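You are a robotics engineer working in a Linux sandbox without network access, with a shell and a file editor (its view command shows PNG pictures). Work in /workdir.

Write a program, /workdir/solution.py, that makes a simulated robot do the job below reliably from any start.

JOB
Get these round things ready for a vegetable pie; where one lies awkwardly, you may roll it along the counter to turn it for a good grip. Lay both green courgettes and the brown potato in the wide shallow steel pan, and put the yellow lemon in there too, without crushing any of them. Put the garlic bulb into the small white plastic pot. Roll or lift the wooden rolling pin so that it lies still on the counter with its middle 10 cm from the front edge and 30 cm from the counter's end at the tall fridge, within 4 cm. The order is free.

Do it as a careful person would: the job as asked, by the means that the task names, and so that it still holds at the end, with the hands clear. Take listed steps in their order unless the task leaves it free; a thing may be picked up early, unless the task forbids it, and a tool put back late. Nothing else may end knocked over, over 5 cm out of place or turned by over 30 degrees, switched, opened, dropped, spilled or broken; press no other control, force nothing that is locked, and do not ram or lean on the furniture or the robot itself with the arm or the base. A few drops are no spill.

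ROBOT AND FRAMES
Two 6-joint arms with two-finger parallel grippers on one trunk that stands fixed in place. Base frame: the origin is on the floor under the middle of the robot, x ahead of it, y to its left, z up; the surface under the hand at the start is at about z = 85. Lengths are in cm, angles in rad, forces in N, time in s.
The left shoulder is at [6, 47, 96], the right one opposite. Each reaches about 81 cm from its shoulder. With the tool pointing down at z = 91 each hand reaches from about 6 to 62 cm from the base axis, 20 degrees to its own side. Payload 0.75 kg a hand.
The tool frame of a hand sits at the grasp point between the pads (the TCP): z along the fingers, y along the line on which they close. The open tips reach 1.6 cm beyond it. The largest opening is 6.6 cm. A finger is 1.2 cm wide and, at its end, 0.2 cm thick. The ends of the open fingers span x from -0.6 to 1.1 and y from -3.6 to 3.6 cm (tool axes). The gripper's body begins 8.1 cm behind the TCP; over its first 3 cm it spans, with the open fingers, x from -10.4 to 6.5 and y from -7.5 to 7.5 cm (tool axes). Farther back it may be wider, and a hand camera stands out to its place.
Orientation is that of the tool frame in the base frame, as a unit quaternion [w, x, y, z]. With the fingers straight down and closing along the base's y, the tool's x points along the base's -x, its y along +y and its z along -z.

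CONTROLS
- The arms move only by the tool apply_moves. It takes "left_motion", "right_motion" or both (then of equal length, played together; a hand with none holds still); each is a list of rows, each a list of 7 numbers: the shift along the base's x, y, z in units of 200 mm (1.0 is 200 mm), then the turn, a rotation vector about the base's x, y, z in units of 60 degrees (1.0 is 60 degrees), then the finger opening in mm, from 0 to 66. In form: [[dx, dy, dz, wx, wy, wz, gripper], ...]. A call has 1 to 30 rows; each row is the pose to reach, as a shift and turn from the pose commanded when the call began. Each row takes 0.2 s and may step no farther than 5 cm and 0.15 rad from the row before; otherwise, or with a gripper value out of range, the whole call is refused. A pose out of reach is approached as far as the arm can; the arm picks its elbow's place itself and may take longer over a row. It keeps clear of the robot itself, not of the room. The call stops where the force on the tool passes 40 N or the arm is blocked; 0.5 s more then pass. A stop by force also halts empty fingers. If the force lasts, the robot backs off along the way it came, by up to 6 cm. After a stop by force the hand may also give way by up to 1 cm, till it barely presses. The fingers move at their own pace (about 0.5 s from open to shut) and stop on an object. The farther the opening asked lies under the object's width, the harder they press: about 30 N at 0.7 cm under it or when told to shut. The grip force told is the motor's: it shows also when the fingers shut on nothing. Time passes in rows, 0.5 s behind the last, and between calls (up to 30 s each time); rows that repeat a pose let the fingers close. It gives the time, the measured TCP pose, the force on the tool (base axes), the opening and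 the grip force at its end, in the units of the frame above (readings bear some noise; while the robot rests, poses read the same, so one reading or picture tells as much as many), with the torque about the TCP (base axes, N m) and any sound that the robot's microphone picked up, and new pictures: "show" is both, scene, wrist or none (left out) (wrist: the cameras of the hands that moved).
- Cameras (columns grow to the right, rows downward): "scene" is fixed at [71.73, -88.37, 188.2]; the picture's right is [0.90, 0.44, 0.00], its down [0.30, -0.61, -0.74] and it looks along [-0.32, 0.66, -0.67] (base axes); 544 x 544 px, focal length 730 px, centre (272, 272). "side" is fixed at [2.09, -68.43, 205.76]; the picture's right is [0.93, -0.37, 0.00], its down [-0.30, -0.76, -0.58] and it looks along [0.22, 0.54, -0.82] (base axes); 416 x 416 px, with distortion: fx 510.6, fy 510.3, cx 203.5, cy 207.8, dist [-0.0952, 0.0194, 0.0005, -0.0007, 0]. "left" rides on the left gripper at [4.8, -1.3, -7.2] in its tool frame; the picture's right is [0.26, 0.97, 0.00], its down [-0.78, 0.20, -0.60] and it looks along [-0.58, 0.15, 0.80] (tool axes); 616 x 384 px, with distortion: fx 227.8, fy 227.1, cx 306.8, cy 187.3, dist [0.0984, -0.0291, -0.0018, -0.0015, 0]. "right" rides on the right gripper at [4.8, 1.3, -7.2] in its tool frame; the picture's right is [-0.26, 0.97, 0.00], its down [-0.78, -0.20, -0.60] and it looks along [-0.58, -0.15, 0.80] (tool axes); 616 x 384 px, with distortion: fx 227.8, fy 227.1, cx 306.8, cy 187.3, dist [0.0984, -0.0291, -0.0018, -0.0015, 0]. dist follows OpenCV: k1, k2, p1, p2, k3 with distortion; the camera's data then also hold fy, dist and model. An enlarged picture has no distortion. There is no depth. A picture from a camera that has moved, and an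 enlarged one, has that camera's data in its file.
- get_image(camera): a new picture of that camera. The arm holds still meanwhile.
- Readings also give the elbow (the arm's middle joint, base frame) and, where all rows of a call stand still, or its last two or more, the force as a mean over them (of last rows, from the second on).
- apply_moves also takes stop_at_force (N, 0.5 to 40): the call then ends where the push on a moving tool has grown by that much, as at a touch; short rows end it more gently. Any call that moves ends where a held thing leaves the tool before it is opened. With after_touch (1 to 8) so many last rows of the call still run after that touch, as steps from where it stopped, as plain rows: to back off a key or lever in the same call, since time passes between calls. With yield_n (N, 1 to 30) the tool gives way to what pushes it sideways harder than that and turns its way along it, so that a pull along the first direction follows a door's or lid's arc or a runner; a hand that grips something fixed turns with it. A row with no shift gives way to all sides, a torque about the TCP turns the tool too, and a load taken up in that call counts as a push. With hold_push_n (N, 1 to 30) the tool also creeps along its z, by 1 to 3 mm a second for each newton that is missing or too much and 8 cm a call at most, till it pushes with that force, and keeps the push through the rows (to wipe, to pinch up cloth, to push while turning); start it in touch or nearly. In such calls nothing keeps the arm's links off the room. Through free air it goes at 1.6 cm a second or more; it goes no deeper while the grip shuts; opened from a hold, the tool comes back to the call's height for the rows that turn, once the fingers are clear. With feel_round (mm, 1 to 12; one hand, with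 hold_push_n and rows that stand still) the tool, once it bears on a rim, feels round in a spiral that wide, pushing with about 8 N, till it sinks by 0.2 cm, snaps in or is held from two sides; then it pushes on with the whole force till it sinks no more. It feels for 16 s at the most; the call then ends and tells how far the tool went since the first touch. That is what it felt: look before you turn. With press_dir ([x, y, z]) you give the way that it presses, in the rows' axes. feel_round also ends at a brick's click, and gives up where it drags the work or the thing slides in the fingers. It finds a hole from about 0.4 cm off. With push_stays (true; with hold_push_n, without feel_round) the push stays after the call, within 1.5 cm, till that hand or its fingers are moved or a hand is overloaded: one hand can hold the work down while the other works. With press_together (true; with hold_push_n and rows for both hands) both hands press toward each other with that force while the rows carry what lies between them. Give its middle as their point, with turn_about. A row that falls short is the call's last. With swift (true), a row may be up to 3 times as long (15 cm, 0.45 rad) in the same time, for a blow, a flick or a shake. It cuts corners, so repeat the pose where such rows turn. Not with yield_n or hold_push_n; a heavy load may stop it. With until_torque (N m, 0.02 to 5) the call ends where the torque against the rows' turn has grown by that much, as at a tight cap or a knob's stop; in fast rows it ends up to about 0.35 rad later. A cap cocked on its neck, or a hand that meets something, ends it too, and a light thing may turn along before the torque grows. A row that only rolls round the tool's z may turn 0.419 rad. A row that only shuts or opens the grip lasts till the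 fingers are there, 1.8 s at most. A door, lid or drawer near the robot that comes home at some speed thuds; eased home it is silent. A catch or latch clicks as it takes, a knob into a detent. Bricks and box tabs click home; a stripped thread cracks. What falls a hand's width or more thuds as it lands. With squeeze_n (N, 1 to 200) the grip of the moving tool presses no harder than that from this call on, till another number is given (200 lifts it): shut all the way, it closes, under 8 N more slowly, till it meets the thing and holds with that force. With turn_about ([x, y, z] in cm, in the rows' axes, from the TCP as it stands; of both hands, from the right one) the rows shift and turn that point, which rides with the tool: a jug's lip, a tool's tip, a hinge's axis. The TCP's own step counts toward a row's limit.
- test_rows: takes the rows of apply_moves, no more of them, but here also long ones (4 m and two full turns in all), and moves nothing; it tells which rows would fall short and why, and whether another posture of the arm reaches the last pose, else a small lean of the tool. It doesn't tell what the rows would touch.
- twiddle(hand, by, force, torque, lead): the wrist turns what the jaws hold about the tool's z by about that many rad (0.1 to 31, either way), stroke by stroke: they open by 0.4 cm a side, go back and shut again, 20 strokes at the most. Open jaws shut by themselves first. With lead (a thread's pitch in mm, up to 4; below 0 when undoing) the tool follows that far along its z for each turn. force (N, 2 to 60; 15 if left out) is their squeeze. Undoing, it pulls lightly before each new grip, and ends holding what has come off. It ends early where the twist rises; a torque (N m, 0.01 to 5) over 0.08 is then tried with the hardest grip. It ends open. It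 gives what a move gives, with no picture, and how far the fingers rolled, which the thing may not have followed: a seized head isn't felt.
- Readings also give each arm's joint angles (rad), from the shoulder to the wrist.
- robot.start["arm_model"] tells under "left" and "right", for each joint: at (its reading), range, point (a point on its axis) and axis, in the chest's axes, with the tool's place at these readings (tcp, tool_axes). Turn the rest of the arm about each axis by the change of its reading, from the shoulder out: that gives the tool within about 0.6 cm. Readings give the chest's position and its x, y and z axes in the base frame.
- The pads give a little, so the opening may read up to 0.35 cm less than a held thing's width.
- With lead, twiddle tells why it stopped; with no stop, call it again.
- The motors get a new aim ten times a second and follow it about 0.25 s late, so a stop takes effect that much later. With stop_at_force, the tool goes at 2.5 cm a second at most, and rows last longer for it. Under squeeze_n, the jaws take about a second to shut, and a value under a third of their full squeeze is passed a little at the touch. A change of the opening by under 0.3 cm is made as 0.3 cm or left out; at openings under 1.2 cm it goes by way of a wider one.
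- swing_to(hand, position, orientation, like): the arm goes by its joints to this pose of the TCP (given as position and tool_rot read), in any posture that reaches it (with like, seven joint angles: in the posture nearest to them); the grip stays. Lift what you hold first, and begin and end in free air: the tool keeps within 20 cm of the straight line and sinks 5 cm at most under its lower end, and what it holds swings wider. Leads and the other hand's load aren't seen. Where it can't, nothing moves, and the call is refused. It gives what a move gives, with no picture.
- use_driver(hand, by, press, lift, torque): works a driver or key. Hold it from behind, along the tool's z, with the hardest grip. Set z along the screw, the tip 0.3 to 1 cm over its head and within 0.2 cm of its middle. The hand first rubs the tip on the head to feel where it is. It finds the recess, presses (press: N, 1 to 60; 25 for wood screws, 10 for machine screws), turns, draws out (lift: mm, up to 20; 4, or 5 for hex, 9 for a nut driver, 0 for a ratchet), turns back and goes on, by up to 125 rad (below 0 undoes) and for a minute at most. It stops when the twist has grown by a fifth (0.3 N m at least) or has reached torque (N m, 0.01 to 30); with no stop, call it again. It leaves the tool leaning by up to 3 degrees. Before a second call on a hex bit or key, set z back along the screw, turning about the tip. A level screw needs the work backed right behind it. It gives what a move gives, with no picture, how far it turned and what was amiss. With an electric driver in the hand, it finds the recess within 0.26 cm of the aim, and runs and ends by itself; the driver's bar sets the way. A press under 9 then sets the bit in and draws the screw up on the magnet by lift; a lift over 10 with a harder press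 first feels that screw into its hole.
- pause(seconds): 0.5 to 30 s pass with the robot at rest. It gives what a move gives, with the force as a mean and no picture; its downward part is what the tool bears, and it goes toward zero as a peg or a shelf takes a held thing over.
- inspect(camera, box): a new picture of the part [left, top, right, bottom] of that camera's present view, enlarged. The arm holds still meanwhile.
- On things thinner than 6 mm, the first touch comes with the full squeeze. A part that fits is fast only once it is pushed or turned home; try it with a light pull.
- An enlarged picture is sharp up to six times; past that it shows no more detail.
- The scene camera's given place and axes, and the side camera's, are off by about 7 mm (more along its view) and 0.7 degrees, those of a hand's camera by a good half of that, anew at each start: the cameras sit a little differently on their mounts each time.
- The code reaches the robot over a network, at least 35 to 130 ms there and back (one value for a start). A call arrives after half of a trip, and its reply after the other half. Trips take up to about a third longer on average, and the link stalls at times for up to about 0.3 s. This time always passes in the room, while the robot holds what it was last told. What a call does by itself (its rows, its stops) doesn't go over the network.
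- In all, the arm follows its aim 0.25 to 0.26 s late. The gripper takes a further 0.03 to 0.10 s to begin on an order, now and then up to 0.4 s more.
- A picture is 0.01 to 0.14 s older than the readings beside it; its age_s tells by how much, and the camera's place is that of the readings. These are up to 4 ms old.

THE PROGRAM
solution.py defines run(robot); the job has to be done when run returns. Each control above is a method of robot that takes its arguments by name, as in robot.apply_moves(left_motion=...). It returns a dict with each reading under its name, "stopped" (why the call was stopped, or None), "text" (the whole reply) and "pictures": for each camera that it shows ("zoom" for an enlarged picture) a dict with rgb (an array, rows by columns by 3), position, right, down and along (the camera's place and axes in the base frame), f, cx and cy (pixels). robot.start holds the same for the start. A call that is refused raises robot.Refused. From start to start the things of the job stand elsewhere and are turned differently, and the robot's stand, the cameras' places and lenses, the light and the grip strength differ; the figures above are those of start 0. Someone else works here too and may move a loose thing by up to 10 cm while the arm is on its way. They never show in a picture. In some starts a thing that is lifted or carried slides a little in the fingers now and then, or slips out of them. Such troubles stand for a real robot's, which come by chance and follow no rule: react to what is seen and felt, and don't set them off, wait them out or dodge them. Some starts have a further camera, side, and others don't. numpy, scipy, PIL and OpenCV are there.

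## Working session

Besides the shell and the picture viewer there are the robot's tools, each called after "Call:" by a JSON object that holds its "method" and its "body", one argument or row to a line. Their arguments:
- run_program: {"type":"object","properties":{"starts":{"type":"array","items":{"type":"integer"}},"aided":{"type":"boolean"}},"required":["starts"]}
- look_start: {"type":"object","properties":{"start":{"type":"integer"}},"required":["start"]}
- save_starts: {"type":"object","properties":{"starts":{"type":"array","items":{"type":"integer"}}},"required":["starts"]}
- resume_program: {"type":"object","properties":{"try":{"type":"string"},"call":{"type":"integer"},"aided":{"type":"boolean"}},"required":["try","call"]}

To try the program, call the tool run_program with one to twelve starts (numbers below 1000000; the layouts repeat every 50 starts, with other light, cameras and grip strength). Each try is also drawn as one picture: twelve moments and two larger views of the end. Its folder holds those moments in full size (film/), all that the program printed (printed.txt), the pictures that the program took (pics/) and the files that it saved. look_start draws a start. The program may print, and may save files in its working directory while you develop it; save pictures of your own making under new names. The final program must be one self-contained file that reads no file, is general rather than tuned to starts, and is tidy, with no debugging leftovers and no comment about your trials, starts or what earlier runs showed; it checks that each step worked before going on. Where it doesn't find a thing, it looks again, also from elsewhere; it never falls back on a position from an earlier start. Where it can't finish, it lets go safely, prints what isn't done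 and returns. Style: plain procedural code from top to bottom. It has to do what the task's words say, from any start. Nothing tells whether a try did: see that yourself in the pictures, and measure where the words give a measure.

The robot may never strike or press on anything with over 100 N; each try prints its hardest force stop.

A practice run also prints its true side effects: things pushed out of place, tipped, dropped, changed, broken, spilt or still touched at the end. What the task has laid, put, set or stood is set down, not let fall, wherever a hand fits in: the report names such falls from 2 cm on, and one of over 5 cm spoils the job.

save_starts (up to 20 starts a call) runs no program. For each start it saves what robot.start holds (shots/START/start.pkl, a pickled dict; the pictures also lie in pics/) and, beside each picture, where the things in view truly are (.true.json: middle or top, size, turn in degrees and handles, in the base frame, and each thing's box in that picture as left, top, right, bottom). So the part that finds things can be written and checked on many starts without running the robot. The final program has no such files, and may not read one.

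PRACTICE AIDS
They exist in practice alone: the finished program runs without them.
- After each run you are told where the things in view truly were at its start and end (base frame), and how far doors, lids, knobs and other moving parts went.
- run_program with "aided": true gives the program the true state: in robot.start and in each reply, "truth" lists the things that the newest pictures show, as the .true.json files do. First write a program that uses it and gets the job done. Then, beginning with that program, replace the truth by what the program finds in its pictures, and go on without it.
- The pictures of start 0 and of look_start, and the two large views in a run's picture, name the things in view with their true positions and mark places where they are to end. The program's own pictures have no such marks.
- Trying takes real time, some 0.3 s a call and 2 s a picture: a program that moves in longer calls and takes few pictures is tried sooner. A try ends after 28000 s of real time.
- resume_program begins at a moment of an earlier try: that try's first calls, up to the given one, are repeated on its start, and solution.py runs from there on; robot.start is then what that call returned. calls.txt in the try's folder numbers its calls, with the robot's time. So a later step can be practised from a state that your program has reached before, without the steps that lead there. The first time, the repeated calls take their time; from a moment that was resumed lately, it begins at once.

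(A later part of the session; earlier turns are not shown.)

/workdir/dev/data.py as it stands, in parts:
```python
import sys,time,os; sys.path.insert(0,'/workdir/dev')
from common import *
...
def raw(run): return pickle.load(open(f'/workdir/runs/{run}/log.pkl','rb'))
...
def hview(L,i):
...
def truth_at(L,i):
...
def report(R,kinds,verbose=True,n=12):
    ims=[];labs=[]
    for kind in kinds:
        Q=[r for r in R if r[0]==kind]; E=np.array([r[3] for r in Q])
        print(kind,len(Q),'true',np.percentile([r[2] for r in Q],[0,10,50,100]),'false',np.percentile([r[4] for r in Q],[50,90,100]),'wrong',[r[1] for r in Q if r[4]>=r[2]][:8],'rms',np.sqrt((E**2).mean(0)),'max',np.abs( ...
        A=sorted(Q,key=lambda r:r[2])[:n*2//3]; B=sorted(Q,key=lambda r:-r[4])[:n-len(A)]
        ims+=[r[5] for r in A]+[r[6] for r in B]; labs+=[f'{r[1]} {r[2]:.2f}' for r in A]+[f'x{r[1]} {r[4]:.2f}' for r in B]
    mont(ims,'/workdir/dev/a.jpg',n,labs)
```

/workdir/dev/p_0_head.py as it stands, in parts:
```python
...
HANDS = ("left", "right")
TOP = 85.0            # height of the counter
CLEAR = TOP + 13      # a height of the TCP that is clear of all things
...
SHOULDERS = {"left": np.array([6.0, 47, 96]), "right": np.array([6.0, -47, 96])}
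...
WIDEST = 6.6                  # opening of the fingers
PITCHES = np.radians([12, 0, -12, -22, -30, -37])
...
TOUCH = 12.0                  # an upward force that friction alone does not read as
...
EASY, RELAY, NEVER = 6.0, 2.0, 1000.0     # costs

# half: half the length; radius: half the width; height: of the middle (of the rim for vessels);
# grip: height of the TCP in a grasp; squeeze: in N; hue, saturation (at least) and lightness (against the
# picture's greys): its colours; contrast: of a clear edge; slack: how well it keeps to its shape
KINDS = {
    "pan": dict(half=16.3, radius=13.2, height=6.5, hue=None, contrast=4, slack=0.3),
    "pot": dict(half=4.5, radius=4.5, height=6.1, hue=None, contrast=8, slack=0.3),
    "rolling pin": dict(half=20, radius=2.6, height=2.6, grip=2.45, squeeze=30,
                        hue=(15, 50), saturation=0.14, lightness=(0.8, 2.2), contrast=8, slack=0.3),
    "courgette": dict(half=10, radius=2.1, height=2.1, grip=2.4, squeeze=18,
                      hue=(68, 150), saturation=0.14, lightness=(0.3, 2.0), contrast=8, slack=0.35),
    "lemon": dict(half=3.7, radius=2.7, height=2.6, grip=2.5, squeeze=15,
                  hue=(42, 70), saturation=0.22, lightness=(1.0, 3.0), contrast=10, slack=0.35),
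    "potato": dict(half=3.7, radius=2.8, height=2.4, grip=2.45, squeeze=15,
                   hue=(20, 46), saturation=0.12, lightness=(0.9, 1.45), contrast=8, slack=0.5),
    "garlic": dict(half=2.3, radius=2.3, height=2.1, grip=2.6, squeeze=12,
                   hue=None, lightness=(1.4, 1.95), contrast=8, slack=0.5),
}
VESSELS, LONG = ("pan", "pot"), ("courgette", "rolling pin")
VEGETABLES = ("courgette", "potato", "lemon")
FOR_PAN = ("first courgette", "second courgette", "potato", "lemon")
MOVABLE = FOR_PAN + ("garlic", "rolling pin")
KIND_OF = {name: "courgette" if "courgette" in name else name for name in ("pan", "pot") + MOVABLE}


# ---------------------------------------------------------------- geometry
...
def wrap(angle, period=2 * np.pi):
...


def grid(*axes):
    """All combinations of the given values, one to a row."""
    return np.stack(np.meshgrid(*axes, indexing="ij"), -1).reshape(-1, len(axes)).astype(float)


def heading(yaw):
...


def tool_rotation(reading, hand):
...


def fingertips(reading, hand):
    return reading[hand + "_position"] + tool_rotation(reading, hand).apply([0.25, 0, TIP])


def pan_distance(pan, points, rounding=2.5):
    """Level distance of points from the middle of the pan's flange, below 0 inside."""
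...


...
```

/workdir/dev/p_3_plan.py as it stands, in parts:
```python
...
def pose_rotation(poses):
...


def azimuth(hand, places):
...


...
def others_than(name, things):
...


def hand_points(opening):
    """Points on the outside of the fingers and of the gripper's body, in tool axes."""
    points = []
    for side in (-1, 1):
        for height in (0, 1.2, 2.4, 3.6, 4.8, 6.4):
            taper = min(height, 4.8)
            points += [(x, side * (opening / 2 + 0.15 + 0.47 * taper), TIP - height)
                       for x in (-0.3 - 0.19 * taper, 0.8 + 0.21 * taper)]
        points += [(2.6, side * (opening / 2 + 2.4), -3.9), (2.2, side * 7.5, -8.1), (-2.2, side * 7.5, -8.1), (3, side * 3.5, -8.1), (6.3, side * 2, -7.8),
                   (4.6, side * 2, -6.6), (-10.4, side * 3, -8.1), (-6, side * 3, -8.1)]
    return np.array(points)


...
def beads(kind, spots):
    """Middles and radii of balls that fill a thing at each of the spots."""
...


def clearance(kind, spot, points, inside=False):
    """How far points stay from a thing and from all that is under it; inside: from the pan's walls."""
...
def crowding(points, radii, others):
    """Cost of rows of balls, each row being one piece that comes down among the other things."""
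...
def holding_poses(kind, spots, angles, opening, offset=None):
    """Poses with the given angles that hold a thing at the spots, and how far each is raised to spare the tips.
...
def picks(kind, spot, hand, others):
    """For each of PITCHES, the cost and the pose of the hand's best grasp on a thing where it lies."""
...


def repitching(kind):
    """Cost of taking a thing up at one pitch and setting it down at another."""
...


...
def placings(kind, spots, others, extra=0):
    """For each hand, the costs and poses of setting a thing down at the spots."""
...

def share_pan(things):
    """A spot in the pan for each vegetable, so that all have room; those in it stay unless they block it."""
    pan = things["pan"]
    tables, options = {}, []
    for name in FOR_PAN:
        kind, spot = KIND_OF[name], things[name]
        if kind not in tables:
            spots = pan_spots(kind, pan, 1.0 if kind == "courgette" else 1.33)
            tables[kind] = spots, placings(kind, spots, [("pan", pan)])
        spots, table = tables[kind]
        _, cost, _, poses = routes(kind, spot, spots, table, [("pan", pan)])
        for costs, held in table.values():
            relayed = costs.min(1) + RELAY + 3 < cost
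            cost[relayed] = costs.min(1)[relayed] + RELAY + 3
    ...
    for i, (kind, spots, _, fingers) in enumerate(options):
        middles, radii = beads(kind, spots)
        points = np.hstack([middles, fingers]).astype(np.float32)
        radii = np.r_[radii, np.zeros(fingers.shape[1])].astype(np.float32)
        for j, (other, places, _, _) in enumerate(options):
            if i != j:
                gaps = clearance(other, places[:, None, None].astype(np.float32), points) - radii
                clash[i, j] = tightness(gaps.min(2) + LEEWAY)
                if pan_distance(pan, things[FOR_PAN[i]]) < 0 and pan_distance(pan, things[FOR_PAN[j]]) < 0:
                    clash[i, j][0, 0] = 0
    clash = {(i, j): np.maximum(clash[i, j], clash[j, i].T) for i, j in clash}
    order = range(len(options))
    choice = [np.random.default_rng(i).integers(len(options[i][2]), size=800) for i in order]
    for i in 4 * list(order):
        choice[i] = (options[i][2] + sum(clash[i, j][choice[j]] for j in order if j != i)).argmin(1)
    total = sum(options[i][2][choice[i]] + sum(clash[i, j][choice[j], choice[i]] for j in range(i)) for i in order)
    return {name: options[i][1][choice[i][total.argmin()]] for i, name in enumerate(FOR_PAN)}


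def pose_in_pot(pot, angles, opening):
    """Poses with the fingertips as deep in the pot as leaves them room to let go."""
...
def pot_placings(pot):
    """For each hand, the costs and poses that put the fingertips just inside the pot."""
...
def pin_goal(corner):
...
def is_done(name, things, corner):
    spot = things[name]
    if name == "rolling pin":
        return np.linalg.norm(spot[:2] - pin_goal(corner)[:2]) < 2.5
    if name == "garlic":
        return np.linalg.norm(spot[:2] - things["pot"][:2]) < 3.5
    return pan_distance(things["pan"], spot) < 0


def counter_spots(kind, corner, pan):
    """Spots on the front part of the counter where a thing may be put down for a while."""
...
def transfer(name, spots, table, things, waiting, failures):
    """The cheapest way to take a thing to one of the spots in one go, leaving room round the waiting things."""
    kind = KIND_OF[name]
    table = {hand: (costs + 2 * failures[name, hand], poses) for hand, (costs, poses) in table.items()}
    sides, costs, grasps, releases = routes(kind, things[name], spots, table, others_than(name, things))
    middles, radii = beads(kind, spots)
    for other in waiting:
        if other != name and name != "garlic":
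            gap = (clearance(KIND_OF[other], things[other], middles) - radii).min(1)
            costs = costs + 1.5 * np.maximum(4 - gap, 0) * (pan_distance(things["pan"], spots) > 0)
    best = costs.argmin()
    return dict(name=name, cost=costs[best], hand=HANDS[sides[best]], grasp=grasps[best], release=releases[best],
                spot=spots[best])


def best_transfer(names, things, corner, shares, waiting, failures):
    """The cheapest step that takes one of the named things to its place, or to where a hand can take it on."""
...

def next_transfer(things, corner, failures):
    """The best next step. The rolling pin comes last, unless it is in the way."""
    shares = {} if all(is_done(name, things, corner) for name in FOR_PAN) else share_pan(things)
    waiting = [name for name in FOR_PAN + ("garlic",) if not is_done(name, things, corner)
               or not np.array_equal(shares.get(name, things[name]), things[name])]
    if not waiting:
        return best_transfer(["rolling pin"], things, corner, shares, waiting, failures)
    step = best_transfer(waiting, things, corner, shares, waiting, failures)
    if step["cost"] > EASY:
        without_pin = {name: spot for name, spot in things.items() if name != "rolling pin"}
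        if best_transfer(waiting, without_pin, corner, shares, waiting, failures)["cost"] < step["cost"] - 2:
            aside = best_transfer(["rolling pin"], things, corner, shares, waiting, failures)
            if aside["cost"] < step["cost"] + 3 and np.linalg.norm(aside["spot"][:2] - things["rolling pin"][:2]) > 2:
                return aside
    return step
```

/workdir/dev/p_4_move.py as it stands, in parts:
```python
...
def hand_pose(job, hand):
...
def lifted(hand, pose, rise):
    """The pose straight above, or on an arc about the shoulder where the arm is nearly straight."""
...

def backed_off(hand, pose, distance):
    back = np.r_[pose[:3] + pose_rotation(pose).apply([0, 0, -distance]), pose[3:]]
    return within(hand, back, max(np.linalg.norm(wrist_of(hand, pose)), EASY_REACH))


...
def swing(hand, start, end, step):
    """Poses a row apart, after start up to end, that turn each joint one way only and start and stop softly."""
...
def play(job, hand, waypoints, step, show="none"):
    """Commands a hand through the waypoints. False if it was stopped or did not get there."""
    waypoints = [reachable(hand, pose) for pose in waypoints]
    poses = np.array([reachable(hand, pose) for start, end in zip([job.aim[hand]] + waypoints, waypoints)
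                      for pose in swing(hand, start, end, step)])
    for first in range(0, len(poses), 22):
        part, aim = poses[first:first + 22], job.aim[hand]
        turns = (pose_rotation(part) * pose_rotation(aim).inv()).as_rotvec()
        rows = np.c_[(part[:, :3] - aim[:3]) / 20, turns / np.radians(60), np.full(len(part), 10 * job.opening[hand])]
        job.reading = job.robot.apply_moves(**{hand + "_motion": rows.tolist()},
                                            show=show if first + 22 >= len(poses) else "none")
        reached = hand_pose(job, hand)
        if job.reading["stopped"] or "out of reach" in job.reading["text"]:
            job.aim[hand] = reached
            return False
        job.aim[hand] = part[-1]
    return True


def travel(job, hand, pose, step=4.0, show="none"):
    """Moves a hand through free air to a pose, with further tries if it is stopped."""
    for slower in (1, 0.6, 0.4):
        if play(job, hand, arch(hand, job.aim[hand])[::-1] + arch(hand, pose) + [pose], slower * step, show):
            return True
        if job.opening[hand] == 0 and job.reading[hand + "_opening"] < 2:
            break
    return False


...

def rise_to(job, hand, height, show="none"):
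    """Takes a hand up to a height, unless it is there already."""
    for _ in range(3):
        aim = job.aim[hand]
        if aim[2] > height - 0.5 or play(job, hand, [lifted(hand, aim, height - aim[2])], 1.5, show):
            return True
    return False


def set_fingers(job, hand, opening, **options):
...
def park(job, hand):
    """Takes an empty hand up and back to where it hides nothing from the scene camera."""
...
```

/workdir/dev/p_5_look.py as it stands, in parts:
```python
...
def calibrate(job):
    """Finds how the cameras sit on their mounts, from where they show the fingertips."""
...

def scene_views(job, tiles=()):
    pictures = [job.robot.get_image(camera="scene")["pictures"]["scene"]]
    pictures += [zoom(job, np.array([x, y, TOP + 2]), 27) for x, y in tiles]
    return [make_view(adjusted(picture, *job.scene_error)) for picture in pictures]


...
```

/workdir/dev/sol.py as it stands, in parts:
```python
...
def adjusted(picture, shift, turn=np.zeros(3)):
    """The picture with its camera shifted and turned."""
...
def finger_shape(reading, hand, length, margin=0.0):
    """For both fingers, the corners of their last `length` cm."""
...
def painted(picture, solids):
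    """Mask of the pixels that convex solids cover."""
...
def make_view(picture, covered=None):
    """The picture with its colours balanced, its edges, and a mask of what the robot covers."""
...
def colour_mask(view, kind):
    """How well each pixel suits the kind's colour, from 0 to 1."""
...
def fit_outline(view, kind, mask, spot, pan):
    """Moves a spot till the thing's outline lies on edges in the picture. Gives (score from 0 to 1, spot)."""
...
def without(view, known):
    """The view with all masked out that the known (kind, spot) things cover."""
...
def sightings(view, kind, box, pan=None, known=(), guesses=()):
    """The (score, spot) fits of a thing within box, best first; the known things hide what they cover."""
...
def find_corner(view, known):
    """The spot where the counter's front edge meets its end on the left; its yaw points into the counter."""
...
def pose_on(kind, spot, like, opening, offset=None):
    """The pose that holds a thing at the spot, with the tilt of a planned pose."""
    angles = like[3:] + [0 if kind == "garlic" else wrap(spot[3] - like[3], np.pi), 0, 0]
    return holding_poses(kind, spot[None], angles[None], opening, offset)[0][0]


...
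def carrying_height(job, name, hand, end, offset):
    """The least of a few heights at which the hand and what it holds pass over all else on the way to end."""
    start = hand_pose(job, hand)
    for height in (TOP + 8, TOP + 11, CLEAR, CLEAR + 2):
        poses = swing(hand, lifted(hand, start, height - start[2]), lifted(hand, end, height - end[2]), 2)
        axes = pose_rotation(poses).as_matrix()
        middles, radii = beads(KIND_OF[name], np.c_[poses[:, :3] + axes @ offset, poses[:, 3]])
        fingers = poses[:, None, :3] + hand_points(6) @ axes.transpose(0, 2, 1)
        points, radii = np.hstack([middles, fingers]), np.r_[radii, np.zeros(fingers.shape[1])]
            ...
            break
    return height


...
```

```bash
cd /workdir/dev; export OMP_NUM_THREADS=1; python - <<'E'
s=open('p_0_head.py').read()
a=s.index('# half: half'); b=s.index('VESSELS, LONG')
s=s[:a]+'''# half: half the length; radius: half the width; height: of the middle (of the rim for vessels);
# grip: height of the TCP in a grasp; squeeze: in N; hue, saturation (at least) and lightness (against the
# picture's greys): its colours; contrast: of a clear edge; slack: how well it keeps to its shape;
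# sure: the score of a fit that can be trusted
KINDS = {
    "pan": dict(half=16.3, radius=13.2, height=6.5, hue=None, contrast=4, slack=0.3, sure=0.5),
    "pot": dict(half=4.5, radius=4.5, height=6.1, hue=None, contrast=8, slack=0.3, sure=0.6),
    "rolling pin": dict(half=20, radius=2.6, height=2.6, grip=2.45, squeeze=30,
                        hue=(15, 50), saturation=0.14, lightness=(0.8, 2.2), contrast=8, slack=0.3, sure=0.42),
    "courgette": dict(half=10, radius=2.1, height=2.1, grip=2.4, squeeze=18,
                      hue=(68, 150), saturation=0.14, lightness=(0.3, 2.0), contrast=8, slack=0.35, sure=0.42),
    "lemon": dict(half=3.7, radius=2.7, height=2.6, grip=2.5, squeeze=15,
                  hue=(42, 70), saturation=0.22, lightness=(1.0, 3.0), contrast=10, slack=0.35, sure=0.45),
    "potato": dict(half=3.7, radius=2.8, height=2.4, grip=2.45, squeeze=15,
                   hue=(20, 46), saturation=0.12, lightness=(0.9, 1.45), contrast=8, slack=0.5, sure=0.52),
    "garlic": dict(half=2.3, radius=2.3, height=2.1, grip=2.6, squeeze=12,
                   hue=None, lightness=(1.25, 1.95), contrast=8, slack=0.5, sure=0.66),
}
'''+s[b:]
s=s.replace('''MOVABLE = FOR_PAN + ("garlic", "rolling pin")
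KIND_OF = {name: "courgette" if "courgette" in name else name for name in ("pan", "pot") + MOVABLE}
''','''MOVABLE = FOR_PAN + ("garlic", "rolling pin")
NAMES = ("pan", "rolling pin", "first courgette", "second courgette", "lemon", "pot", "potato", "garlic")
KIND_OF = {name: "courgette" if "courgette" in name else name for name in NAMES}
''')
s=s.replace('''def grid(*axes):''','''def apart(first, second):
    """Level distance between two places."""
    return np.linalg.norm(first[:2] - second[:2])


def grid(*axes):''')
open('p_0_head.py','w').write(s)

s=open('p_3_plan.py').read()
s=s.replace('def share_pan(things):\n    """A spot in the pan for each vegetable,','def share_pan(names, things):\n    """A spot in the pan for each named vegetable,')
s=s.replace("    for name in FOR_PAN:\n        kind, spot = KIND_OF","    for name in names:\n        kind, spot = KIND_OF")
s=s.replace("things[FOR_PAN[i]]","things[names[i]]").replace("things[FOR_PAN[j]]","things[names[j]]").replace("enumerate(FOR_PAN)}","enumerate(names)}")
s=s.replace("np.linalg.norm(spot[:2] - pin_goal(corner)[:2]) < 2.5","apart(spot, pin_goal(corner)) < 2.3")
s=s.replace('''return np.linalg.norm(spot[:2] - things["pot"][:2]) < 3.5''','''return "pot" in things and apart(spot, things["pot"]) < 3.5''')
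s=s.replace("costs + 2 * failures[name, hand]","costs + 2 * max(failures[name, hand] - 1, 0)")
a=s.index('def next_transfer')
s=s[:a]+'''def next_transfer(names, things, corner, failures):
    """The best next step for the named things, or None. The rolling pin comes last, unless it is in the way."""
    vegetables = [name for name in names if name in FOR_PAN]
    shares = {} if all(is_done(name, things, corner) for name in vegetables) else share_pan(vegetables, things)
    waiting = [name for name in names if name != "rolling pin" and
               (not is_done(name, things, corner) or not np.array_equal(shares.get(name, things[name]), things[name]))]
    if not waiting:
        if "rolling pin" not in names or is_done("rolling pin", things, corner):
            return None
        return best_transfer(["rolling pin"], things, corner, shares, waiting, failures)
    step = best_transfer(waiting, things, corner, shares, waiting, failures)
    if step["cost"] > EASY and "rolling pin" in names:
        without_pin = {name: spot for name, spot in things.items() if name != "rolling pin"}
        if best_transfer(waiting, without_pin, corner, shares, waiting, failures)["cost"] < step["cost"] - 2:
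            aside = best_transfer(["rolling pin"], things, corner, shares, waiting, failures)
            if aside["cost"] < step["cost"] + 3 and apart(aside["spot"], things["rolling pin"]) > 2:
                return aside
    return step
'''
s=s.replace('''        points += [(2.6, side * (opening / 2 + 2.4), -3.9), (2.2, side * 7.5, -8.1), (-2.2, side * 7.5, -8.1), (3, side * 3.5, -8.1), (6.3, side * 2, -7.8),
                   (4.6, side * 2, -6.6), (-10.4, side * 3, -8.1), (-6, side * 3, -8.1)]''','''        points += [(2.6, side * (opening / 2 + 2.4), -3.9), (2.2, side * 7.5, -8.1), (-2.2, side * 7.5, -8.1),
                   (3, side * 3.5, -8.1), (6.3, side * 2, -7.8), (4.6, side * 2, -6.6), (-10.4, side * 3, -8.1),
                   (-6, side * 3, -8.1)]''')
open('p_3_plan.py','w').write(s)

s=open('p_4_move.py').read()
s=s.replace('''def backed_off(hand, pose, distance):
    back = np.r_[pose[:3] + pose_rotation(pose).apply([0, 0, -distance]), pose[3:]]
''','''def backed_off(hand, pose, rise):
    """The pose drawn back along the fingers."""
    back = np.r_[pose[:3] + pose_rotation(pose).apply([0, 0, -rise / np.cos(pose[5])]), pose[3:]]
''')
s=s.replace('''        job.reading = job.robot.apply_moves(**{hand + "_motion": rows.tolist()},
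                                            show=show if first + 22 >= len(poses) else "none")
        reached = hand_pose(job, hand)
        if job.reading["stopped"] or "out of reach" in job.reading["text"]:
            job.aim[hand] = reached
            return False
''','''        try:
            job.reading = job.robot.apply_moves(**{hand + "_motion": rows.tolist()},
                                                show=show if first + 22 >= len(poses) else "none")
        except job.robot.Refused:
            return False
        if job.reading["stopped"] or "out of reach" in job.reading["text"]:
            job.aim[hand] = hand_pose(job, hand)
            return False
''')
s=s.replace('''def rise_to(''','''def come_down(job, hand, pose, raised):
    """Comes down to a pose in short steps, till it is there or bears on something. Gives the height that is left.

    raised(hand, pose, rise) is the way down."""
    stops = 0
    for _ in range(10):
        left = hand_pose(job, hand)[2] - pose[2]
        rise = max([0] + [rise for rise in (7, 4.5, 2.7, 1.2) if rise < left - 0.5])
        stops += not creep(job, hand, raised(hand, pose, rise))
        left = hand_pose(job, hand)[2] - pose[2]
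        if left < 0.4 or stops > 1 or (job.reading[hand + "_contact_force"][2] > TOUCH and left > rise + 0.3):
            break
    return left


def rise_to(''')
open('p_4_move.py','w').write(s)

s=open('p_5_look.py').read()
a=s.index('def scene_views'); 
s=s[:a]+'''def scene_view(job):
    return make_view(adjusted(job.robot.get_image(camera="scene")["pictures"]["scene"], *job.scene_error))


def hand_view(job, hand):
    """The view of a hand's camera in the last reply, or a new one."""
    picture = job.reading["pictures"].get(hand) or job.robot.get_image(camera=hand)["pictures"][hand]
    picture = adjusted(picture, tool_rotation(job.reading, hand).apply(job.mount[hand]))
    return make_view(picture, painted(picture, finger_shape(job.reading, hand, 7, 0.12)))


def views_from_above(job, hands):
    """Takes the hands over the counter in turn, and yields their views."""
    front = 25 if job.corner is None else job.corner[0]
    for hand in hands:
        side = np.sign(SHOULDERS[hand][1])
        for x, y in ((front + 2, 42), (front + 19, 42), (front + 19, 18), (front + 1, 14)):
            place = np.array([x, side * y, TOP + 20])
            if travel(job, hand, np.r_[place, azimuth(hand, place) / 2, 0, -0.1], show="wrist"):
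                yield hand_view(job, hand)
        park(job, hand)


def best_fit(job, name, view):
    """The score and the spot of a thing's best fit on the counter; if it was seen before, near there."""
    kind, last = KIND_OF[name], job.things.get(name)
    front, end = (15, 70) if job.corner is None else job.corner[:2]
    box = np.array([front + 0.5, front + 55, -65, end]) + (kind == "pan") * np.array([10, 0, 0, -12])
    if last is not None:
        box = np.clip(last[[0, 0, 1, 1]] + [-14, 14, -14, 14], box[[0, 0, 2, 2]], box[[1, 1, 3, 3]])
    sees_into_pot = kind == "garlic" and view["position"][2] < TOP + 40
    known = [thing for thing in others_than(name, job.things) if not (thing[0] == "pot" and sees_into_pot)]
    fits = sightings(view, kind, box, dict(known).get("pan"), known, [] if last is None else [last])
    fits = [(score + 0.12 * (last is not None and apart(spot, last) < 2.5)
             - 0.25 * sum(apart(spot, empty) < 2.5 for empty in job.not_at[name]), spot) for score, spot in fits]
    return max(fits, key=lambda fit: fit[0], default=(0, None))


def search(job, name, score, spot):
    """Looks by the hands' cameras for a thing of which the scene camera has at best a doubtful fit."""
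    for view in views_from_above(job, HANDS[::-1] if name == "lemon" else HANDS):
        score, spot = max((score, spot), best_fit(job, name, view), key=lambda fit: fit[0])
        if score > 0.75:
            break
    for hand in HANDS:
        park(job, hand)
    if score > 0.35:
        job.things[name] = spot


def note_corner(job, view):
    """Measures the counter's corner once more, and goes by the median of all measures."""
    corner = find_corner(view, others_than(None, job.things))
    if corner is not None:
        job.corners.append(corner)
        job.corner = np.median(job.corners, 0)


def survey(job):
    """Brings the things' spots up to date, with the hands out of the way.

    A thing that the scene camera does not show well keeps its spot, as a hand looks before it takes it."""
    view = scene_view(job)
    for name in job.lost:
        job.things.pop(name, None)
    job.lost.clear()
    in_pot = "garlic" in job.things and is_done("garlic", job.things, job.corner)
    for name in NAMES:
        if name == "garlic" and in_pot:
            job.things[name][:2] = job.things["pot"][:2]
            continue
        (score, spot), last = best_fit(job, name, view), job.things.get(name)
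        if score > KINDS[KIND_OF[name]]["sure"]:
            if name in ("potato", "lemon") and last is not None and apart(spot, last) < 2.5:
                spot[3] = last[3]
            job.things[name] = spot
        elif (last is None or name == "rolling pin") and job.searches[name] < 3:
            job.searches[name] += 1
            job.things.pop(name, None)
            search(job, name, score, spot)
        if name == "pan" and name in job.things and job.corner is None:
            note_corner(job, view)
    if job.things:
        note_corner(job, view)
    if job.things and job.corner is None:
        for view in views_from_above(job, ["left"]):
            note_corner(job, view)


def look_closely(job, name, hand):
    """Corrects a thing's spot by a hand's camera. False if it is not seen.

    That camera sees only one end of a long thing, so it cannot tell well how far along its length it lies."""
    score, spot = best_fit(job, name, hand_view(job, hand))
    if score < 0.5:
        return False
    along = (spot - job.things[name])[:3] @ heading(spot[3])
    if KIND_OF[name] in LONG and abs(along) < 5:
        spot[:3] -= along * heading(spot[3])
    job.things[name] = spot
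    return True


def has_moved(job, name, spot, leeway):
    """Whether the scene camera shows that a thing has left the spot; if so, it notes the new one."""
    score, seen = best_fit(job, name, scene_view(job))
    moved = score > KINDS[KIND_OF[name]]["sure"] and apart(seen, spot) > leeway
    if moved:
        job.things[name] = seen
    return moved
'''
open('p_5_look.py','w').write(s)
E
cat > p_6_act.py <<'E'


# ---------------------------------------------------------------- taking and setting down

def is_holding(job, hand, kind):
    return job.opening[hand] == 0 and job.reading[hand + "_opening"] > 2 * KINDS[kind]["radius"] - 1.5


def pitch_of(pose):
    return np.abs(PITCHES - pose[5]).argmin()


def pose_on(kind, spot, like, opening, offset=None):
    """The pose that holds a thing at the spot, with the tilt of a planned pose."""
    angles = like[3:] + [0 if kind == "garlic" else wrap(spot[3] - like[3], np.pi), 0, 0]
    return holding_poses(kind, spot[None], angles[None], opening, offset)[0][0]


def roomy_opening(pose, width, others):
    """The widest opening of the fingers round a thing at which they stay clear of the others."""
    for opening in np.linspace(WIDEST, min(width + 1, WIDEST), 4):
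        if crowding(pose[:3] + pose_rotation(pose).apply(hand_points(opening))[None], 0, others)[0] < 0.5:
            break
    return opening


def is_in_place(job, name, hand, expected):
    """Whether a hand's camera shows a thing about where it was expected."""
    seen = look_closely(job, name, hand)
    if seen and apart(job.things[name], expected) < 3.5 + 2 * job.failures[name, hand]:
        return True
    job.not_at[name].append(expected)
    if not seen:
        job.lost.add(name)
    return False


def take(job, name, hand, grasp):
    """Comes down on a thing, checking on the way where it is, and grips it. True if it is held."""
    kind, others, expected = KIND_OF[name], others_than(name, job.things), job.things[name]
    if not (travel(job, hand, backed_off(hand, grasp, 12.5), show="wrist") and is_in_place(job, name, hand, expected)):
        return False
    if kind != "garlic" and abs(wrap(job.things[name][3] - expected[3], np.pi)) > 0.2:
        planned = picks(kind, expected, hand, others)[0][pitch_of(grasp)]
        costs, poses = picks(kind, np.r_[expected[:3], job.things[name][3]], hand, others)
        cost, grasp = costs[pitch_of(grasp)], poses[pitch_of(grasp)]
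        if cost > planned + 2 + 2 * job.failures[name, hand] or not travel(job, hand, backed_off(hand, grasp, 12.5)):
            return False
    job.opening[hand] = roomy_opening(grasp, 2 * KINDS[kind]["radius"], others)
    grasp = pose_on(kind, job.things[name], grasp, job.opening[hand])
    if not creep(job, hand, backed_off(hand, grasp, 4.5), 2, "wrist"):
        return False
    if kind in LONG and has_moved(job, name, expected, 2.5 + 2 * job.failures[name, hand]):
        return False
    if not is_in_place(job, name, hand, job.things[name]) and not job.failures[name, hand]:
        return False
    if come_down(job, hand, pose_on(kind, job.things[name], grasp, job.opening[hand]), backed_off) > 1:
        return False
    opening = job.opening[hand]
    set_fingers(job, hand, 0, squeeze_n=KINDS[kind]["squeeze"])
    if is_holding(job, hand, kind):
        return True
    set_fingers(job, hand, opening)
    return False


def carrying_height(job, name, hand, end, offset):
    """The least of a few heights at which the hand and what it holds pass over all else on the way to end."""
    start = hand_pose(job, hand)
    for height in (TOP + 8, TOP + 11, CLEAR, CLEAR + 2):
        poses = swing(hand, lifted(hand, start, height - start[2]), lifted(hand, end, height - end[2]), 2)
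        axes = pose_rotation(poses).as_matrix()
        middles, radii = beads(KIND_OF[name], np.c_[poses[:, :3] + axes @ offset, poses[:, 3]])
        fingers = poses[:, None, :3] + hand_points(6) @ axes.transpose(0, 2, 1)
        points, radii = np.hstack([middles, fingers]), np.r_[radii, np.zeros(fingers.shape[1])]
        if all((clearance(kind, spot, points) - radii).min() > 4 for kind, spot in others_than(name, job.things)):
            break
    return height


def carry(job, name, hand, end, offset, raised=lifted):
    """Lifts the held thing and brings it over a pose. False if it is lost or the arm is stopped."""
    kind, height = KIND_OF[name], carrying_height(job, name, hand, end, offset)
    return (rise_to(job, hand, height + 1) and is_holding(job, hand, kind)
            and travel(job, hand, raised(hand, end, height - end[2]), 2.5) and is_holding(job, hand, kind))


def withdraw(job, name, hand, spot):
    """Takes the opened fingers straight up from a thing, and looks where it lies."""
    pose = hand_pose(job, hand)
    for rise in (1.2, 2.8):
        creep(job, hand, lifted(hand, pose, rise))
    rise_to(job, hand, pose[2] + 8, "wrist")
    job.things[name] = spot.copy()
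    if not look_closely(job, name, hand):
        job.lost.add(name)


def let_go(job, name, hand, spot):
    width = job.reading[hand + "_opening"]
    set_fingers(job, hand, roomy_opening(hand_pose(job, hand), width, others_than(name, job.things)))
    withdraw(job, name, hand, spot)


def set_down(job, name, hand, release, spot, offset):
    """Brings the held thing to a spot and lets go there. True if that went as planned."""
    release = pose_on(KIND_OF[name], spot, release, job.reading[hand + "_opening"] + 1, offset)
    if not carry(job, name, hand, release, offset):
        return False
    if pan_distance(job.things["pan"], spot) < 0 and has_moved(job, "pan", job.things["pan"], 2.5):
        return False
    if come_down(job, hand, release, lifted) > 2 or not is_holding(job, hand, KIND_OF[name]):
        return False
    let_go(job, name, hand, spot)
    return True


def put_in_pot(job, hand, release, offset):
    """Lowers the held garlic into the pot as far as the fingers go, and lets go. True if that went as planned."""
    for _ in range(3):
        expected = job.things["pot"]
        if not carry(job, "garlic", hand, release, offset, backed_off):
            return False
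        if not (look_closely(job, "pot", hand) or has_moved(job, "pot", expected, 2.5)):
            return False
        if apart(job.things["pot"], expected) < 2.5:
            break
        costs, poses = pot_placings(job.things["pot"])[hand]
        if costs.min() >= NEVER:
            return False
        release = poses[0, 0]
    width = job.reading[hand + "_opening"]
    release = pose_in_pot(job.things["pot"], release[3:], width)
    if come_down(job, hand, release, lifted) > 1.2 or not is_holding(job, hand, "garlic"):
        return False
    for rise in (0.6, 1.2, 1.8):
        set_fingers(job, hand, width + 0.7)
        if job.reading[hand + "_opening"] > job.opening[hand] - 0.1:
            break
        # The fingers press on the pot's wall and would take it along.
        set_fingers(job, hand, job.reading[hand + "_opening"] - 0.3)
        creep(job, hand, lifted(hand, release, rise))
    withdraw(job, "garlic", hand, np.r_[job.things["pot"][:2], TOP + KINDS["garlic"]["height"], 0])
    return True


def set_aside(job, name, hand, grasp, offset):
    """Puts the held thing down on a free spot of the counter, or failing that right under the hand."""
    kind = KIND_OF[name]
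    spots = np.vstack([job.things[name], counter_spots(kind, job.corner, job.things["pan"])])
    costs, poses = placings(kind, spots, others_than(name, job.things))[hand]
    costs = costs + repitching(kind)[pitch_of(grasp)] + 0.1 * np.linalg.norm(spots - spots[0], axis=1)[:, None]
    best, pitch = np.unravel_index(costs.argmin(), costs.shape)
    if not set_down(job, name, hand, poses[best, pitch], spots[best], offset) and is_holding(job, hand, kind):
        pose = hand_pose(job, hand)
        come_down(job, hand, np.r_[pose[:2], grasp[2], pose[3:]], lifted)
        let_go(job, name, hand, np.r_[pose[:2], spots[0, 2], pose[3]])


def do_transfer(job, name, hand, grasp, release, spot, cost):
    """Takes a thing to a spot; where that fails with the thing in hand, it is set aside. True if it got there."""
    if cost >= NEVER or not take(job, name, hand, grasp):
        return False
    job.not_at[name].clear()
    job.lost.discard(name)
    grasp = hand_pose(job, hand)
    offset = pose_rotation(grasp).inv().apply(job.things[name][:3] - grasp[:3]) * [1, 0, 1]
    if name == "garlic" and apart(spot, job.things["pot"]) < 1:
        placed = put_in_pot(job, hand, release, offset)
    else:
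        placed = set_down(job, name, hand, release, spot, offset)
    if is_holding(job, hand, KIND_OF[name]):
        set_aside(job, name, hand, grasp, offset)
    if job.opening[hand] == 0:
        job.lost.add(name)
    return placed


# ---------------------------------------------------------------- the job

def workable(job):
    """The things that have been found, have a place to go to and have not been given up."""
    if "pan" not in job.things or job.corner is None:
        return []
    return [name for name in MOVABLE if name in job.things and (name != "garlic" or "pot" in job.things)
            and sum(job.failures[name, hand] for hand in HANDS) < 6]


def run(robot):
    job = SimpleNamespace(
        robot=robot, reading=robot.start, opening=dict.fromkeys(HANDS, WIDEST), aim={},
        mount={}, scene_error=None,
        things={}, corner=None, corners=[],
        lost=set(), not_at={name: [] for name in NAMES}, searches=Counter(), failures=Counter())
    for hand in HANDS[::-1]:
        job.aim[hand] = hand_pose(job, hand)
        park(job, hand)
    calibrate(job)
    survey(job)

    settled = False
    for _ in range(40):
        step = next_transfer(workable(job), job.things, job.corner, job.failures)
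        if step is None and settled:
            break
        settled = step is None
        if settled:
            job.reading = robot.pause(seconds=3)
        else:
            job.failures[step["name"], step["hand"]] += not do_transfer(job, **step)
            park(job, step["hand"])
        survey(job)

    missing = [name for name in NAMES if name not in job.things] + ["counter's corner"] * (job.corner is None)
    undone = [name for name in MOVABLE if name in missing or "pan" in missing or job.corner is None
              or not is_done(name, job.things, job.corner)]
    if missing:
        print("Not found:", ", ".join(missing))
    print("Not in place: " + ", ".join(undone) if undone else "All is in place.")
E
cat > tail_log.py <<'E'


import pickle, time
class Spy:
    def __init__(s,r): s.want=None; s.r=r; s.log=[]; s.tag=''; s.start=r.start; s.Refused=r.Refused; s.T={}; s.keep('start',r.start,{})
    def keep(s,n,r,k):
        r=dict(r); r['tag']=s.tag; r['call']=n; r['args']=k; r['want']=getattr(s,'want',None)
        r['pictures']={c:dict(v,rgb=cv2.imencode('.jpg',v['rgb'],[cv2.IMWRITE_JPEG_QUALITY,98,cv2.IMWRITE_JPEG_SAMPLING_FACTOR,cv2.IMWRITE_JPEG_SAMPLING_FACTOR_444])[1]) for c,v in r.get('pictures',{}).items()}; s.log.append(r)
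    def __getattr__(s,n):
        def f(**k):
            try: r=getattr(s.r,n)(**k)
            except s.r.Refused as e: print('REFUSED',len(s.log),str(e)[:80]); raise
            s.keep(n,r,k)
            if r.get('stopped'): print('STOP',len(s.log)-1,r['stopped'][:30],end='; ')
            if 'out of reach' in r.get('text',''): print('SHORT',len(s.log)-1,end='; ')
            return r
        return f
def _wanting(f):
    def g(job,hand,pose,*a,**k):
        job.robot.want=(hand,np.array(pose,float)); r=f(job,hand,pose,*a,**k); job.robot.want=None; return r
    return g
creep,travel=_wanting(creep),_wanting(travel)
def _noting(f,say=None):
    def g(job,*a,**k):
        L=job.robot.log; n=len(L); before={m:v.copy() for m,v in job.things.items()}; r=f(job,*a,**k)
        args=[x for x in a if not isinstance(x,dict)]
        L[-1].setdefault('notes',[]).append(dict(f=f.__name__,n=n,args=args,kw=k,result=r,before=before,things={m:v.copy() for m,v in job.things.items()},corner=job.corner,not_at={m:list(v) for m,v in job.not_at.items()},failures=dict(job.failures)))
        L[0]['cal']=(job.scene_error,job.mount)
        if say: print(say(args,k,r,len(L)-1),end='')
        return r
    return g
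best_fit,survey,take,put_in_pot,set_down,come_down,look_closely=map(_noting,(best_fit,survey,take,put_in_pot,set_down,come_down,look_closely))
search=_noting(search,lambda a,k,r,i:f'SEARCH {a[0]}@{i} ')
set_aside=_noting(set_aside,lambda a,k,r,i:f'ASIDE@{i} ')
has_moved=_noting(has_moved,lambda a,k,r,i:f'MOVED {a[0]}@{i} '*bool(r))
is_in_place=_noting(is_in_place,lambda a,k,r,i:f'OFF@{i} '*(not r))
do_transfer=_noting(do_transfer,lambda a,k,r,i:f"{k['name'][:3]}:{k['hand'][0]}"+(' ' if r else f' FAIL@{i} '))
_run=run
def run(robot):
    robot=Spy(robot)
    try: _run(robot)
    finally: pickle.dump(robot.log,open('log.pkl','wb'))
E
./build.sh dev/tail_log.py; python -c "import sol"; cat t_plan.py; cat > /tmp/a.py <<'E'
import sys; sys.path.insert(0,'/workdir/dev')
from data import *
L=raw('010_start66'); i=58; h,v=hview(L,i); O=truth_at(L,i); t=O['lemon'][0]; print(t,v['position'],L[i][h+'_position'],L[i]['tag'])
m=S.colour_mask(v,'lemon')*v['free']; print(S.fit_outline(v,'lemon',m,t,O['pan'][0]))
known=[(k,s) for k,ss in O.items() for s in ss if s is not t]
w=S.without(v,[k for k in known if k[0]!='pan'])
print(S.sightings(v,'lemon',np.repeat(t[:2],2)+[-12,12,-12,12],O['pan'][0],known,[t])[:2])
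cv2.imwrite('/workdir/dev/a.jpg',np.hstack([v['rgb'][...,::-1],v['rgb'][...,::-1]*w['free'][...,None]]))
E
python /tmp/a.py
```

```text
import sys,time; sys.path.insert(0,'/workdir/dev')
from common import *
import sol as S
N={'wide steel pan':'pan','deli pot':'pot','unpeeled potato':'potato'}
def truthings(T):
    th={}
    for t in T:
        n=N.get(t['name'],t['name'])
        if n=='courgette': n='second courgette' if 'first courgette' in th else 'first courgette'
        if n in S.KIND_OF: th[n]=np.r_[t['centre'][:2],85+S.KINDS[S.KIND_OF[n]]['height'],np.radians(t['yaw'])]
    return th,np.r_[corner(T),85,0]
def draw(th,c,steps):
    im=np.full((70*4,115*4,3),255,np.uint8); P=lambda p:(int((65-p[1])*4),int((83-p[0])*4))
    cv2.line(im,P((c[0],-60)),P(c),(0,0,0));cv2.line(im,P((90,c[1])),P(c),(0,0,0))
    for n,s in th.items():
        k=S.KIND_OF[n]; col={'courgette':(0,140,0),'pan':(90,90,90),'potato':(30,80,130),'garlic':(200,0,200),'pot':(200,100,0),'lemon':(0,200,230),'rolling pin':(60,130,200)}[k]
        if k=='pan': cv2.polylines(im,[np.array([P(s[:3]+a*15.15*S.heading(s[3])+b*12.1*S.heading(s[3]+np.pi/2)) for a,b in((1,1),(1,-1),(-1,-1),(-1,1))])],True,col,1)
        else:
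            for m,r in zip(*S.beads(k,s)): cv2.circle(im,P(m),int(r*4),col,-1)
    for st in steps:
        for q in st['release'][:3]+S.pose_rotation(st['release']).apply(S.hand_points(5.5)[[0,1,8,9,19,20,27,28]]): cv2.circle(im,P(q),1,(0,0,255) if st['hand']=='left' else (255,0,0),-1)
    return im
def simulate(th,c,tag):
    out=[];steps=[];t0=time.time()
    for k in range(12):
        if all(S.is_done(n,th,c) for n in S.MOVABLE): break
        st=S.next_transfer(th,c,S.Counter()); steps.append(st)
        if st is None: out.append('STUCK'); steps.pop(); break
        th[st['name']]=st['spot'].copy()
        out.append(f"{st['name'][:3]}{'' if S.is_done(st['name'],th,c) else '*'}:{st['hand'][0]}{st['cost']:.1f}({np.degrees(st['release'][5]):.0f},{np.degrees(st['release'][4]):.0f})")
    print(tag,' '.join(out),f'{time.time()-t0:.0f}s',flush=True)
    return draw(th,c,steps)
if __name__=='__main__':
    ims=[simulate(*truthings(load(int(i))[1]),i) for i in sys.argv[1:]]
    mont(ims,'dev/a.jpg',4,sys.argv[1:],.9)
[ 42.6  -39.2   87.6   -2.95] [ 35.38 -39.48  98.1 ] [42.07, -39.46, 91.96] lemon
(np.float64(0.8957499877589371), array([ 42.71, -39.41,  87.6 ,  -2.86]))
[(np.float64(0.9003771776270043), array([ 42.68, -39.41,  87.6 ,   0.3 ])), (np.float64(0.899749977960565), array([ 42.71, -39.41,  87.6 ,   0.28]))][ WARN:0@1.125] global loadsave.cpp:1063 imwrite_ Unsupported depth image for selected encoder is fallbacked to CV_8U.
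```

Call:
{"method": "run_program", "body": {
  "starts": [50,51,52,56],
  "aided": true
}}

```text
start 50: the program crashed; ended at 426 s after 187 calls; force stops 0; side effects: none; picture: runs/011_start50/film.png
truly, at the start (base frame, cm): courgette middle [46.2, -14.9, 87.1], turned -159.0 degrees; wide steel pan middle [52.5, 8.1, 88.2], turned -174.0 degrees; courgette middle [43.0, 31.4, 87.1], turned 0.0 degrees; unpeeled potato middle [35.8, 41.1, 87.4], turned 18.0 degrees; garlic middle [29.1, 48.8, 87.1], turned -93.0 degrees; deli pot middle [59.4, 30.6, 88.1], turned -86.0 degrees; lemon middle [37.2, -31.2, 87.6], turned -159.0 degrees; rolling pin middle [23.6, 5.0, 87.6], turned 86.0 degrees; cooled counter top top [61.0, -40.0, 85.0], turned -90.0 degrees; mince portion middle [56.0, -48.0, 88.9], turned -174.0 degrees; mince portion middle [56.0, -58.0, 88.9], turned 67.0 degrees; mince portion middle [56.0, -68.0, 88.9], turned 56.0 degrees; prep board middle [61.0, -58.0, 85.9], turned -88.0 degrees; mince portion middle [66.0, -48.0, 88.9], turned 175.0 degrees
truly, at the end (base frame, cm): courgette middle [59.0, 8.5, 87.5], turned -65.0 degrees; wide steel pan middle [52.5, 8.1, 88.2], turned -174.0 degrees; courgette middle [50.4, 7.9, 87.5], turned -65.0 degrees; unpeeled potato middle [42.6, 11.4, 87.8], turned 20.0 degrees; garlic middle [60.0, 30.7, 87.4], turned -66.0 degrees; deli pot middle [59.2, 30.5, 88.1], turned -85.0 degrees; lemon middle [45.6, 3.1, 87.9], turned -149.0 degrees; rolling pin middle [30.9, 25.1, 87.5], turned 88.0 degrees; cooled counter top top [61.0, -40.0, 85.0], turned -90.0 degrees
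truly, parts that move: top cold drawer slides from 0 (shut) to 460 (open) mm: 0 at the start, 0 to 0 on the way, 0 at the end
gar:l pot:l sec:l lem:r fir:r fir:l rol:l All is in place.
Traceback (most recent call last):
  File "solution.py", line 1336, in run
    finally: pickle.dump(robot.log,open('log.pkl','wb'))
             ~~~~~~~~~~~^^^^^^^^^^^^^^^^^^^^^^^^^^^^^^^^
_pickle.PicklingError: Can't pickle <function backed_off at 0x7fa7198fcae0>: import of module '<run_path>' failed

start 51: the program crashed; ended at 878 s after 295 calls; force stops 0; side effects: none; picture: runs/011_start51/film.png
truly, at the start (base frame, cm): courgette middle [55.0, -40.1, 87.1], turned 2.0 degrees; wide steel pan middle [60.9, -12.0, 88.2], turned 100.0 degrees; courgette middle [46.0, 10.8, 87.1], turned -178.0 degrees; unpeeled potato middle [29.1, 27.2, 87.4], turned -76.0 degrees; garlic middle [46.5, 31.7, 87.1], turned 51.0 degrees; deli pot middle [67.0, 17.7, 88.1], turned -19.0 degrees; lemon middle [30.5, -34.3, 87.6], turned -76.0 degrees; rolling pin middle [31.1, -7.7, 87.6], turned 89.0 degrees; cooled counter top top [66.0, -45.0, 85.0], turned -90.0 degrees
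truly, at the end (base frame, cm): courgette middle [61.3, -18.9, 87.1], turned 32.0 degrees; wide steel pan middle [60.9, -12.0, 88.2], turned 100.0 degrees; courgette middle [62.4, -9.9, 87.5], turned 58.0 degrees; unpeeled potato middle [54.3, -11.8, 87.8], turned -154.0 degrees; garlic middle [46.5, 31.7, 87.1], turned 51.0 degrees; deli pot middle [67.0, 17.7, 88.1], turned -19.0 degrees; lemon middle [55.5, -4.9, 87.9], turned -136.0 degrees; rolling pin middle [34.5, 20.6, 87.5], turned 86.0 degrees; cooled counter top top [66.0, -45.0, 85.0], turned -90.0 degrees
truly, parts that move: top cold drawer slides from 0 (shut) to 460 (open) mm: 0 at the start, 0 to 0 on the way, 0 at the end; middle counter door turns from 0 (shut) to 105 (open) degrees: 0 at the start, 0 to 0 on the way, 0 at the end
SEARCH second courgette@34 SEARCH pot@46 SEARCH potato@58 SEARCH garlic@70 lem:r SEARCH potato@105 sec:r SEARCH potato@140 OFF@141 fir:r FAIL@141 fir:l fir:r gar:l FAIL@189 gar:l FAIL@191 gar:r FAIL@193 gar:r FAIL@195 gar:l FAIL@197 gar:r FAIL@199 rol:l fir:r pot:l FAIL@246 pot:l pot:r Not in place: garlic
Traceback (most recent call last):
  File "solution.py", line 1336, in run
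    finally: pickle.dump(robot.log,open('log.pkl','wb'))
             ~~~~~~~~~~~^^^^^^^^^^^^^^^^^^^^^^^^^^^^^^^^
_pickle.PicklingError: Can't pickle <function backed_off at 0x7fae1ba20ae0>: import of module '<run_path>' failed

start 52: the program crashed; ended at 714 s after 221 calls; force stops 2, the hardest at 40 N; side effects: none; picture: runs/011_start52/film.png
truly, at the start (base frame, cm): courgette middle [43.1, -43.9, 87.1], turned -95.0 degrees; wide steel pan middle [55.0, -8.3, 88.2], turned -9.0 degrees; courgette middle [42.4, 16.1, 87.1], turned -174.0 degrees; unpeeled potato middle [26.3, 14.6, 87.4], turned 22.0 degrees; garlic middle [46.4, 32.6, 87.1], turned -85.0 degrees; deli pot middle [62.0, 25.2, 88.1], turned -47.0 degrees; lemon middle [32.2, -39.8, 87.6], turned -13.0 degrees; rolling pin middle [27.7, -13.6, 87.6], turned 93.0 degrees; cooled counter top top [61.0, -40.0, 85.0], turned -90.0 degrees
truly, at the end (base frame, cm): courgette middle [53.6, -9.0, 87.5], turned -111.0 degrees; wide steel pan middle [55.0, -8.3, 88.2], turned -10.0 degrees; courgette middle [62.3, -10.0, 87.5], turned 67.0 degrees; unpeeled potato middle [48.4, -2.5, 87.8], turned 38.0 degrees; garlic middle [46.4, 32.6, 87.1], turned -85.0 degrees; deli pot middle [62.0, 25.2, 88.1], turned -47.0 degrees; lemon middle [45.3, -11.2, 88.0], turned -10.0 degrees; rolling pin middle [30.4, 24.2, 87.5], turned 87.0 degrees; cooled counter top top [61.0, -40.0, 85.0], turned -90.0 degrees
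truly, parts that move: top cold drawer slides from 0 (shut) to 460 (open) mm: 0 at the start, 0 to 0 on the way, 0 at the end
SEARCH second courgette@38 SEARCH pot@50 SEARCH garlic@62 lem:r STOP 90 stopped in row 5 (right hand):; pot:r OFF@107 fir:r FAIL@107 sec:r fir:l fir:r gar:l FAIL@182 gar:l FAIL@184 gar:r FAIL@186 gar:r FAIL@188 gar:l FAIL@190 gar:r FAIL@192 STOP 203 stopped in row 3 (left hand): ; rol:l Not in place: garlic
Traceback (most recent call last):
  File "solution.py", line 1336, in run
    finally: pickle.dump(robot.log,open('log.pkl','wb'))
             ~~~~~~~~~~~^^^^^^^^^^^^^^^^^^^^^^^^^^^^^^^^
_pickle.PicklingError: Can't pickle <function backed_off at 0x7fae0cee4ae0>: import of module '<run_path>' failed

start 56: the program crashed; ended at 2118 s after 967 calls; force stops 0; side effects: none; picture: runs/011_start56/film.png
truly, at the start (base frame, cm): courgette middle [50.5, -25.6, 87.1], turned 12.0 degrees; wide steel pan middle [53.1, -2.5, 88.2], turned 86.0 degrees; courgette middle [48.0, 19.6, 87.1], turned 0.0 degrees; unpeeled potato middle [30.5, 36.9, 87.4], turned 164.0 degrees; garlic middle [40.6, 35.7, 87.1], turned -64.0 degrees; deli pot middle [50.7, 31.6, 88.1], turned 166.0 degrees; lemon middle [27.8, -36.1, 87.6], turned 147.0 degrees; rolling pin middle [31.7, -6.6, 87.6], turned 98.0 degrees; cooled counter top top [66.0, -35.0, 85.0], turned -90.0 degrees
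truly, at the end (base frame, cm): courgette middle [52.5, -10.7, 87.5], turned 10.0 degrees; wide steel pan middle [53.1, -2.4, 88.2], turned 86.0 degrees; courgette middle [53.6, 6.6, 87.5], turned -2.0 degrees; unpeeled potato middle [47.1, 0.6, 87.8], turned -172.0 degrees; garlic middle [35.3, 11.0, 87.0], turned 15.0 degrees; deli pot middle [50.7, 31.6, 88.1], turned 166.0 degrees; lemon middle [54.3, -3.4, 87.9], turned -93.0 degrees; rolling pin middle [31.7, -6.6, 87.6], turned 98.0 degrees; cooled counter top top [66.0, -35.0, 85.0], turned -90.0 degrees
truly, parts that move: top cold drawer slides from 0 (shut) to 460 (open) mm: 0 at the start, 0 to 0 on the way, 0 at the end; middle counter door turns from 0 (shut) to 105 (open) degrees: 0 at the start, 0 to 0 on the way, 0 at the end
SEARCH pot@38 SEARCH potato@50 SEARCH garlic@62 fir:r lem:r pot:l sec:l OFF@156 gar:l FAIL@156 gar:l ASIDE@201 gar:r FAIL@201 ASIDE@228 gar:r FAIL@228 ASIDE@255 gar:r FAIL@255 gar:l gar:l gar:l gar:l gar:l gar:l gar:l gar:l gar:l gar:l gar:l gar:l gar:l gar:l gar:l gar:l gar:l gar:l gar:l gar:l gar:l gar:l gar:l gar:l gar:l gar:l gar:l gar:l gar:l gar:l gar:l Not in place: garlic, rolling pin
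Traceback (most recent call last):
  File "solution.py", line 1336, in run
    finally: pickle.dump(robot.log,open('log.pkl','wb'))
             ~~~~~~~~~~~^^^^^^^^^^^^^^^^^^^^^^^^^^^^^^^^
_pickle.PicklingError: Can't pickle <function backed_off at 0x7f8044320ae0>: import of module '<run_path>' failed
```

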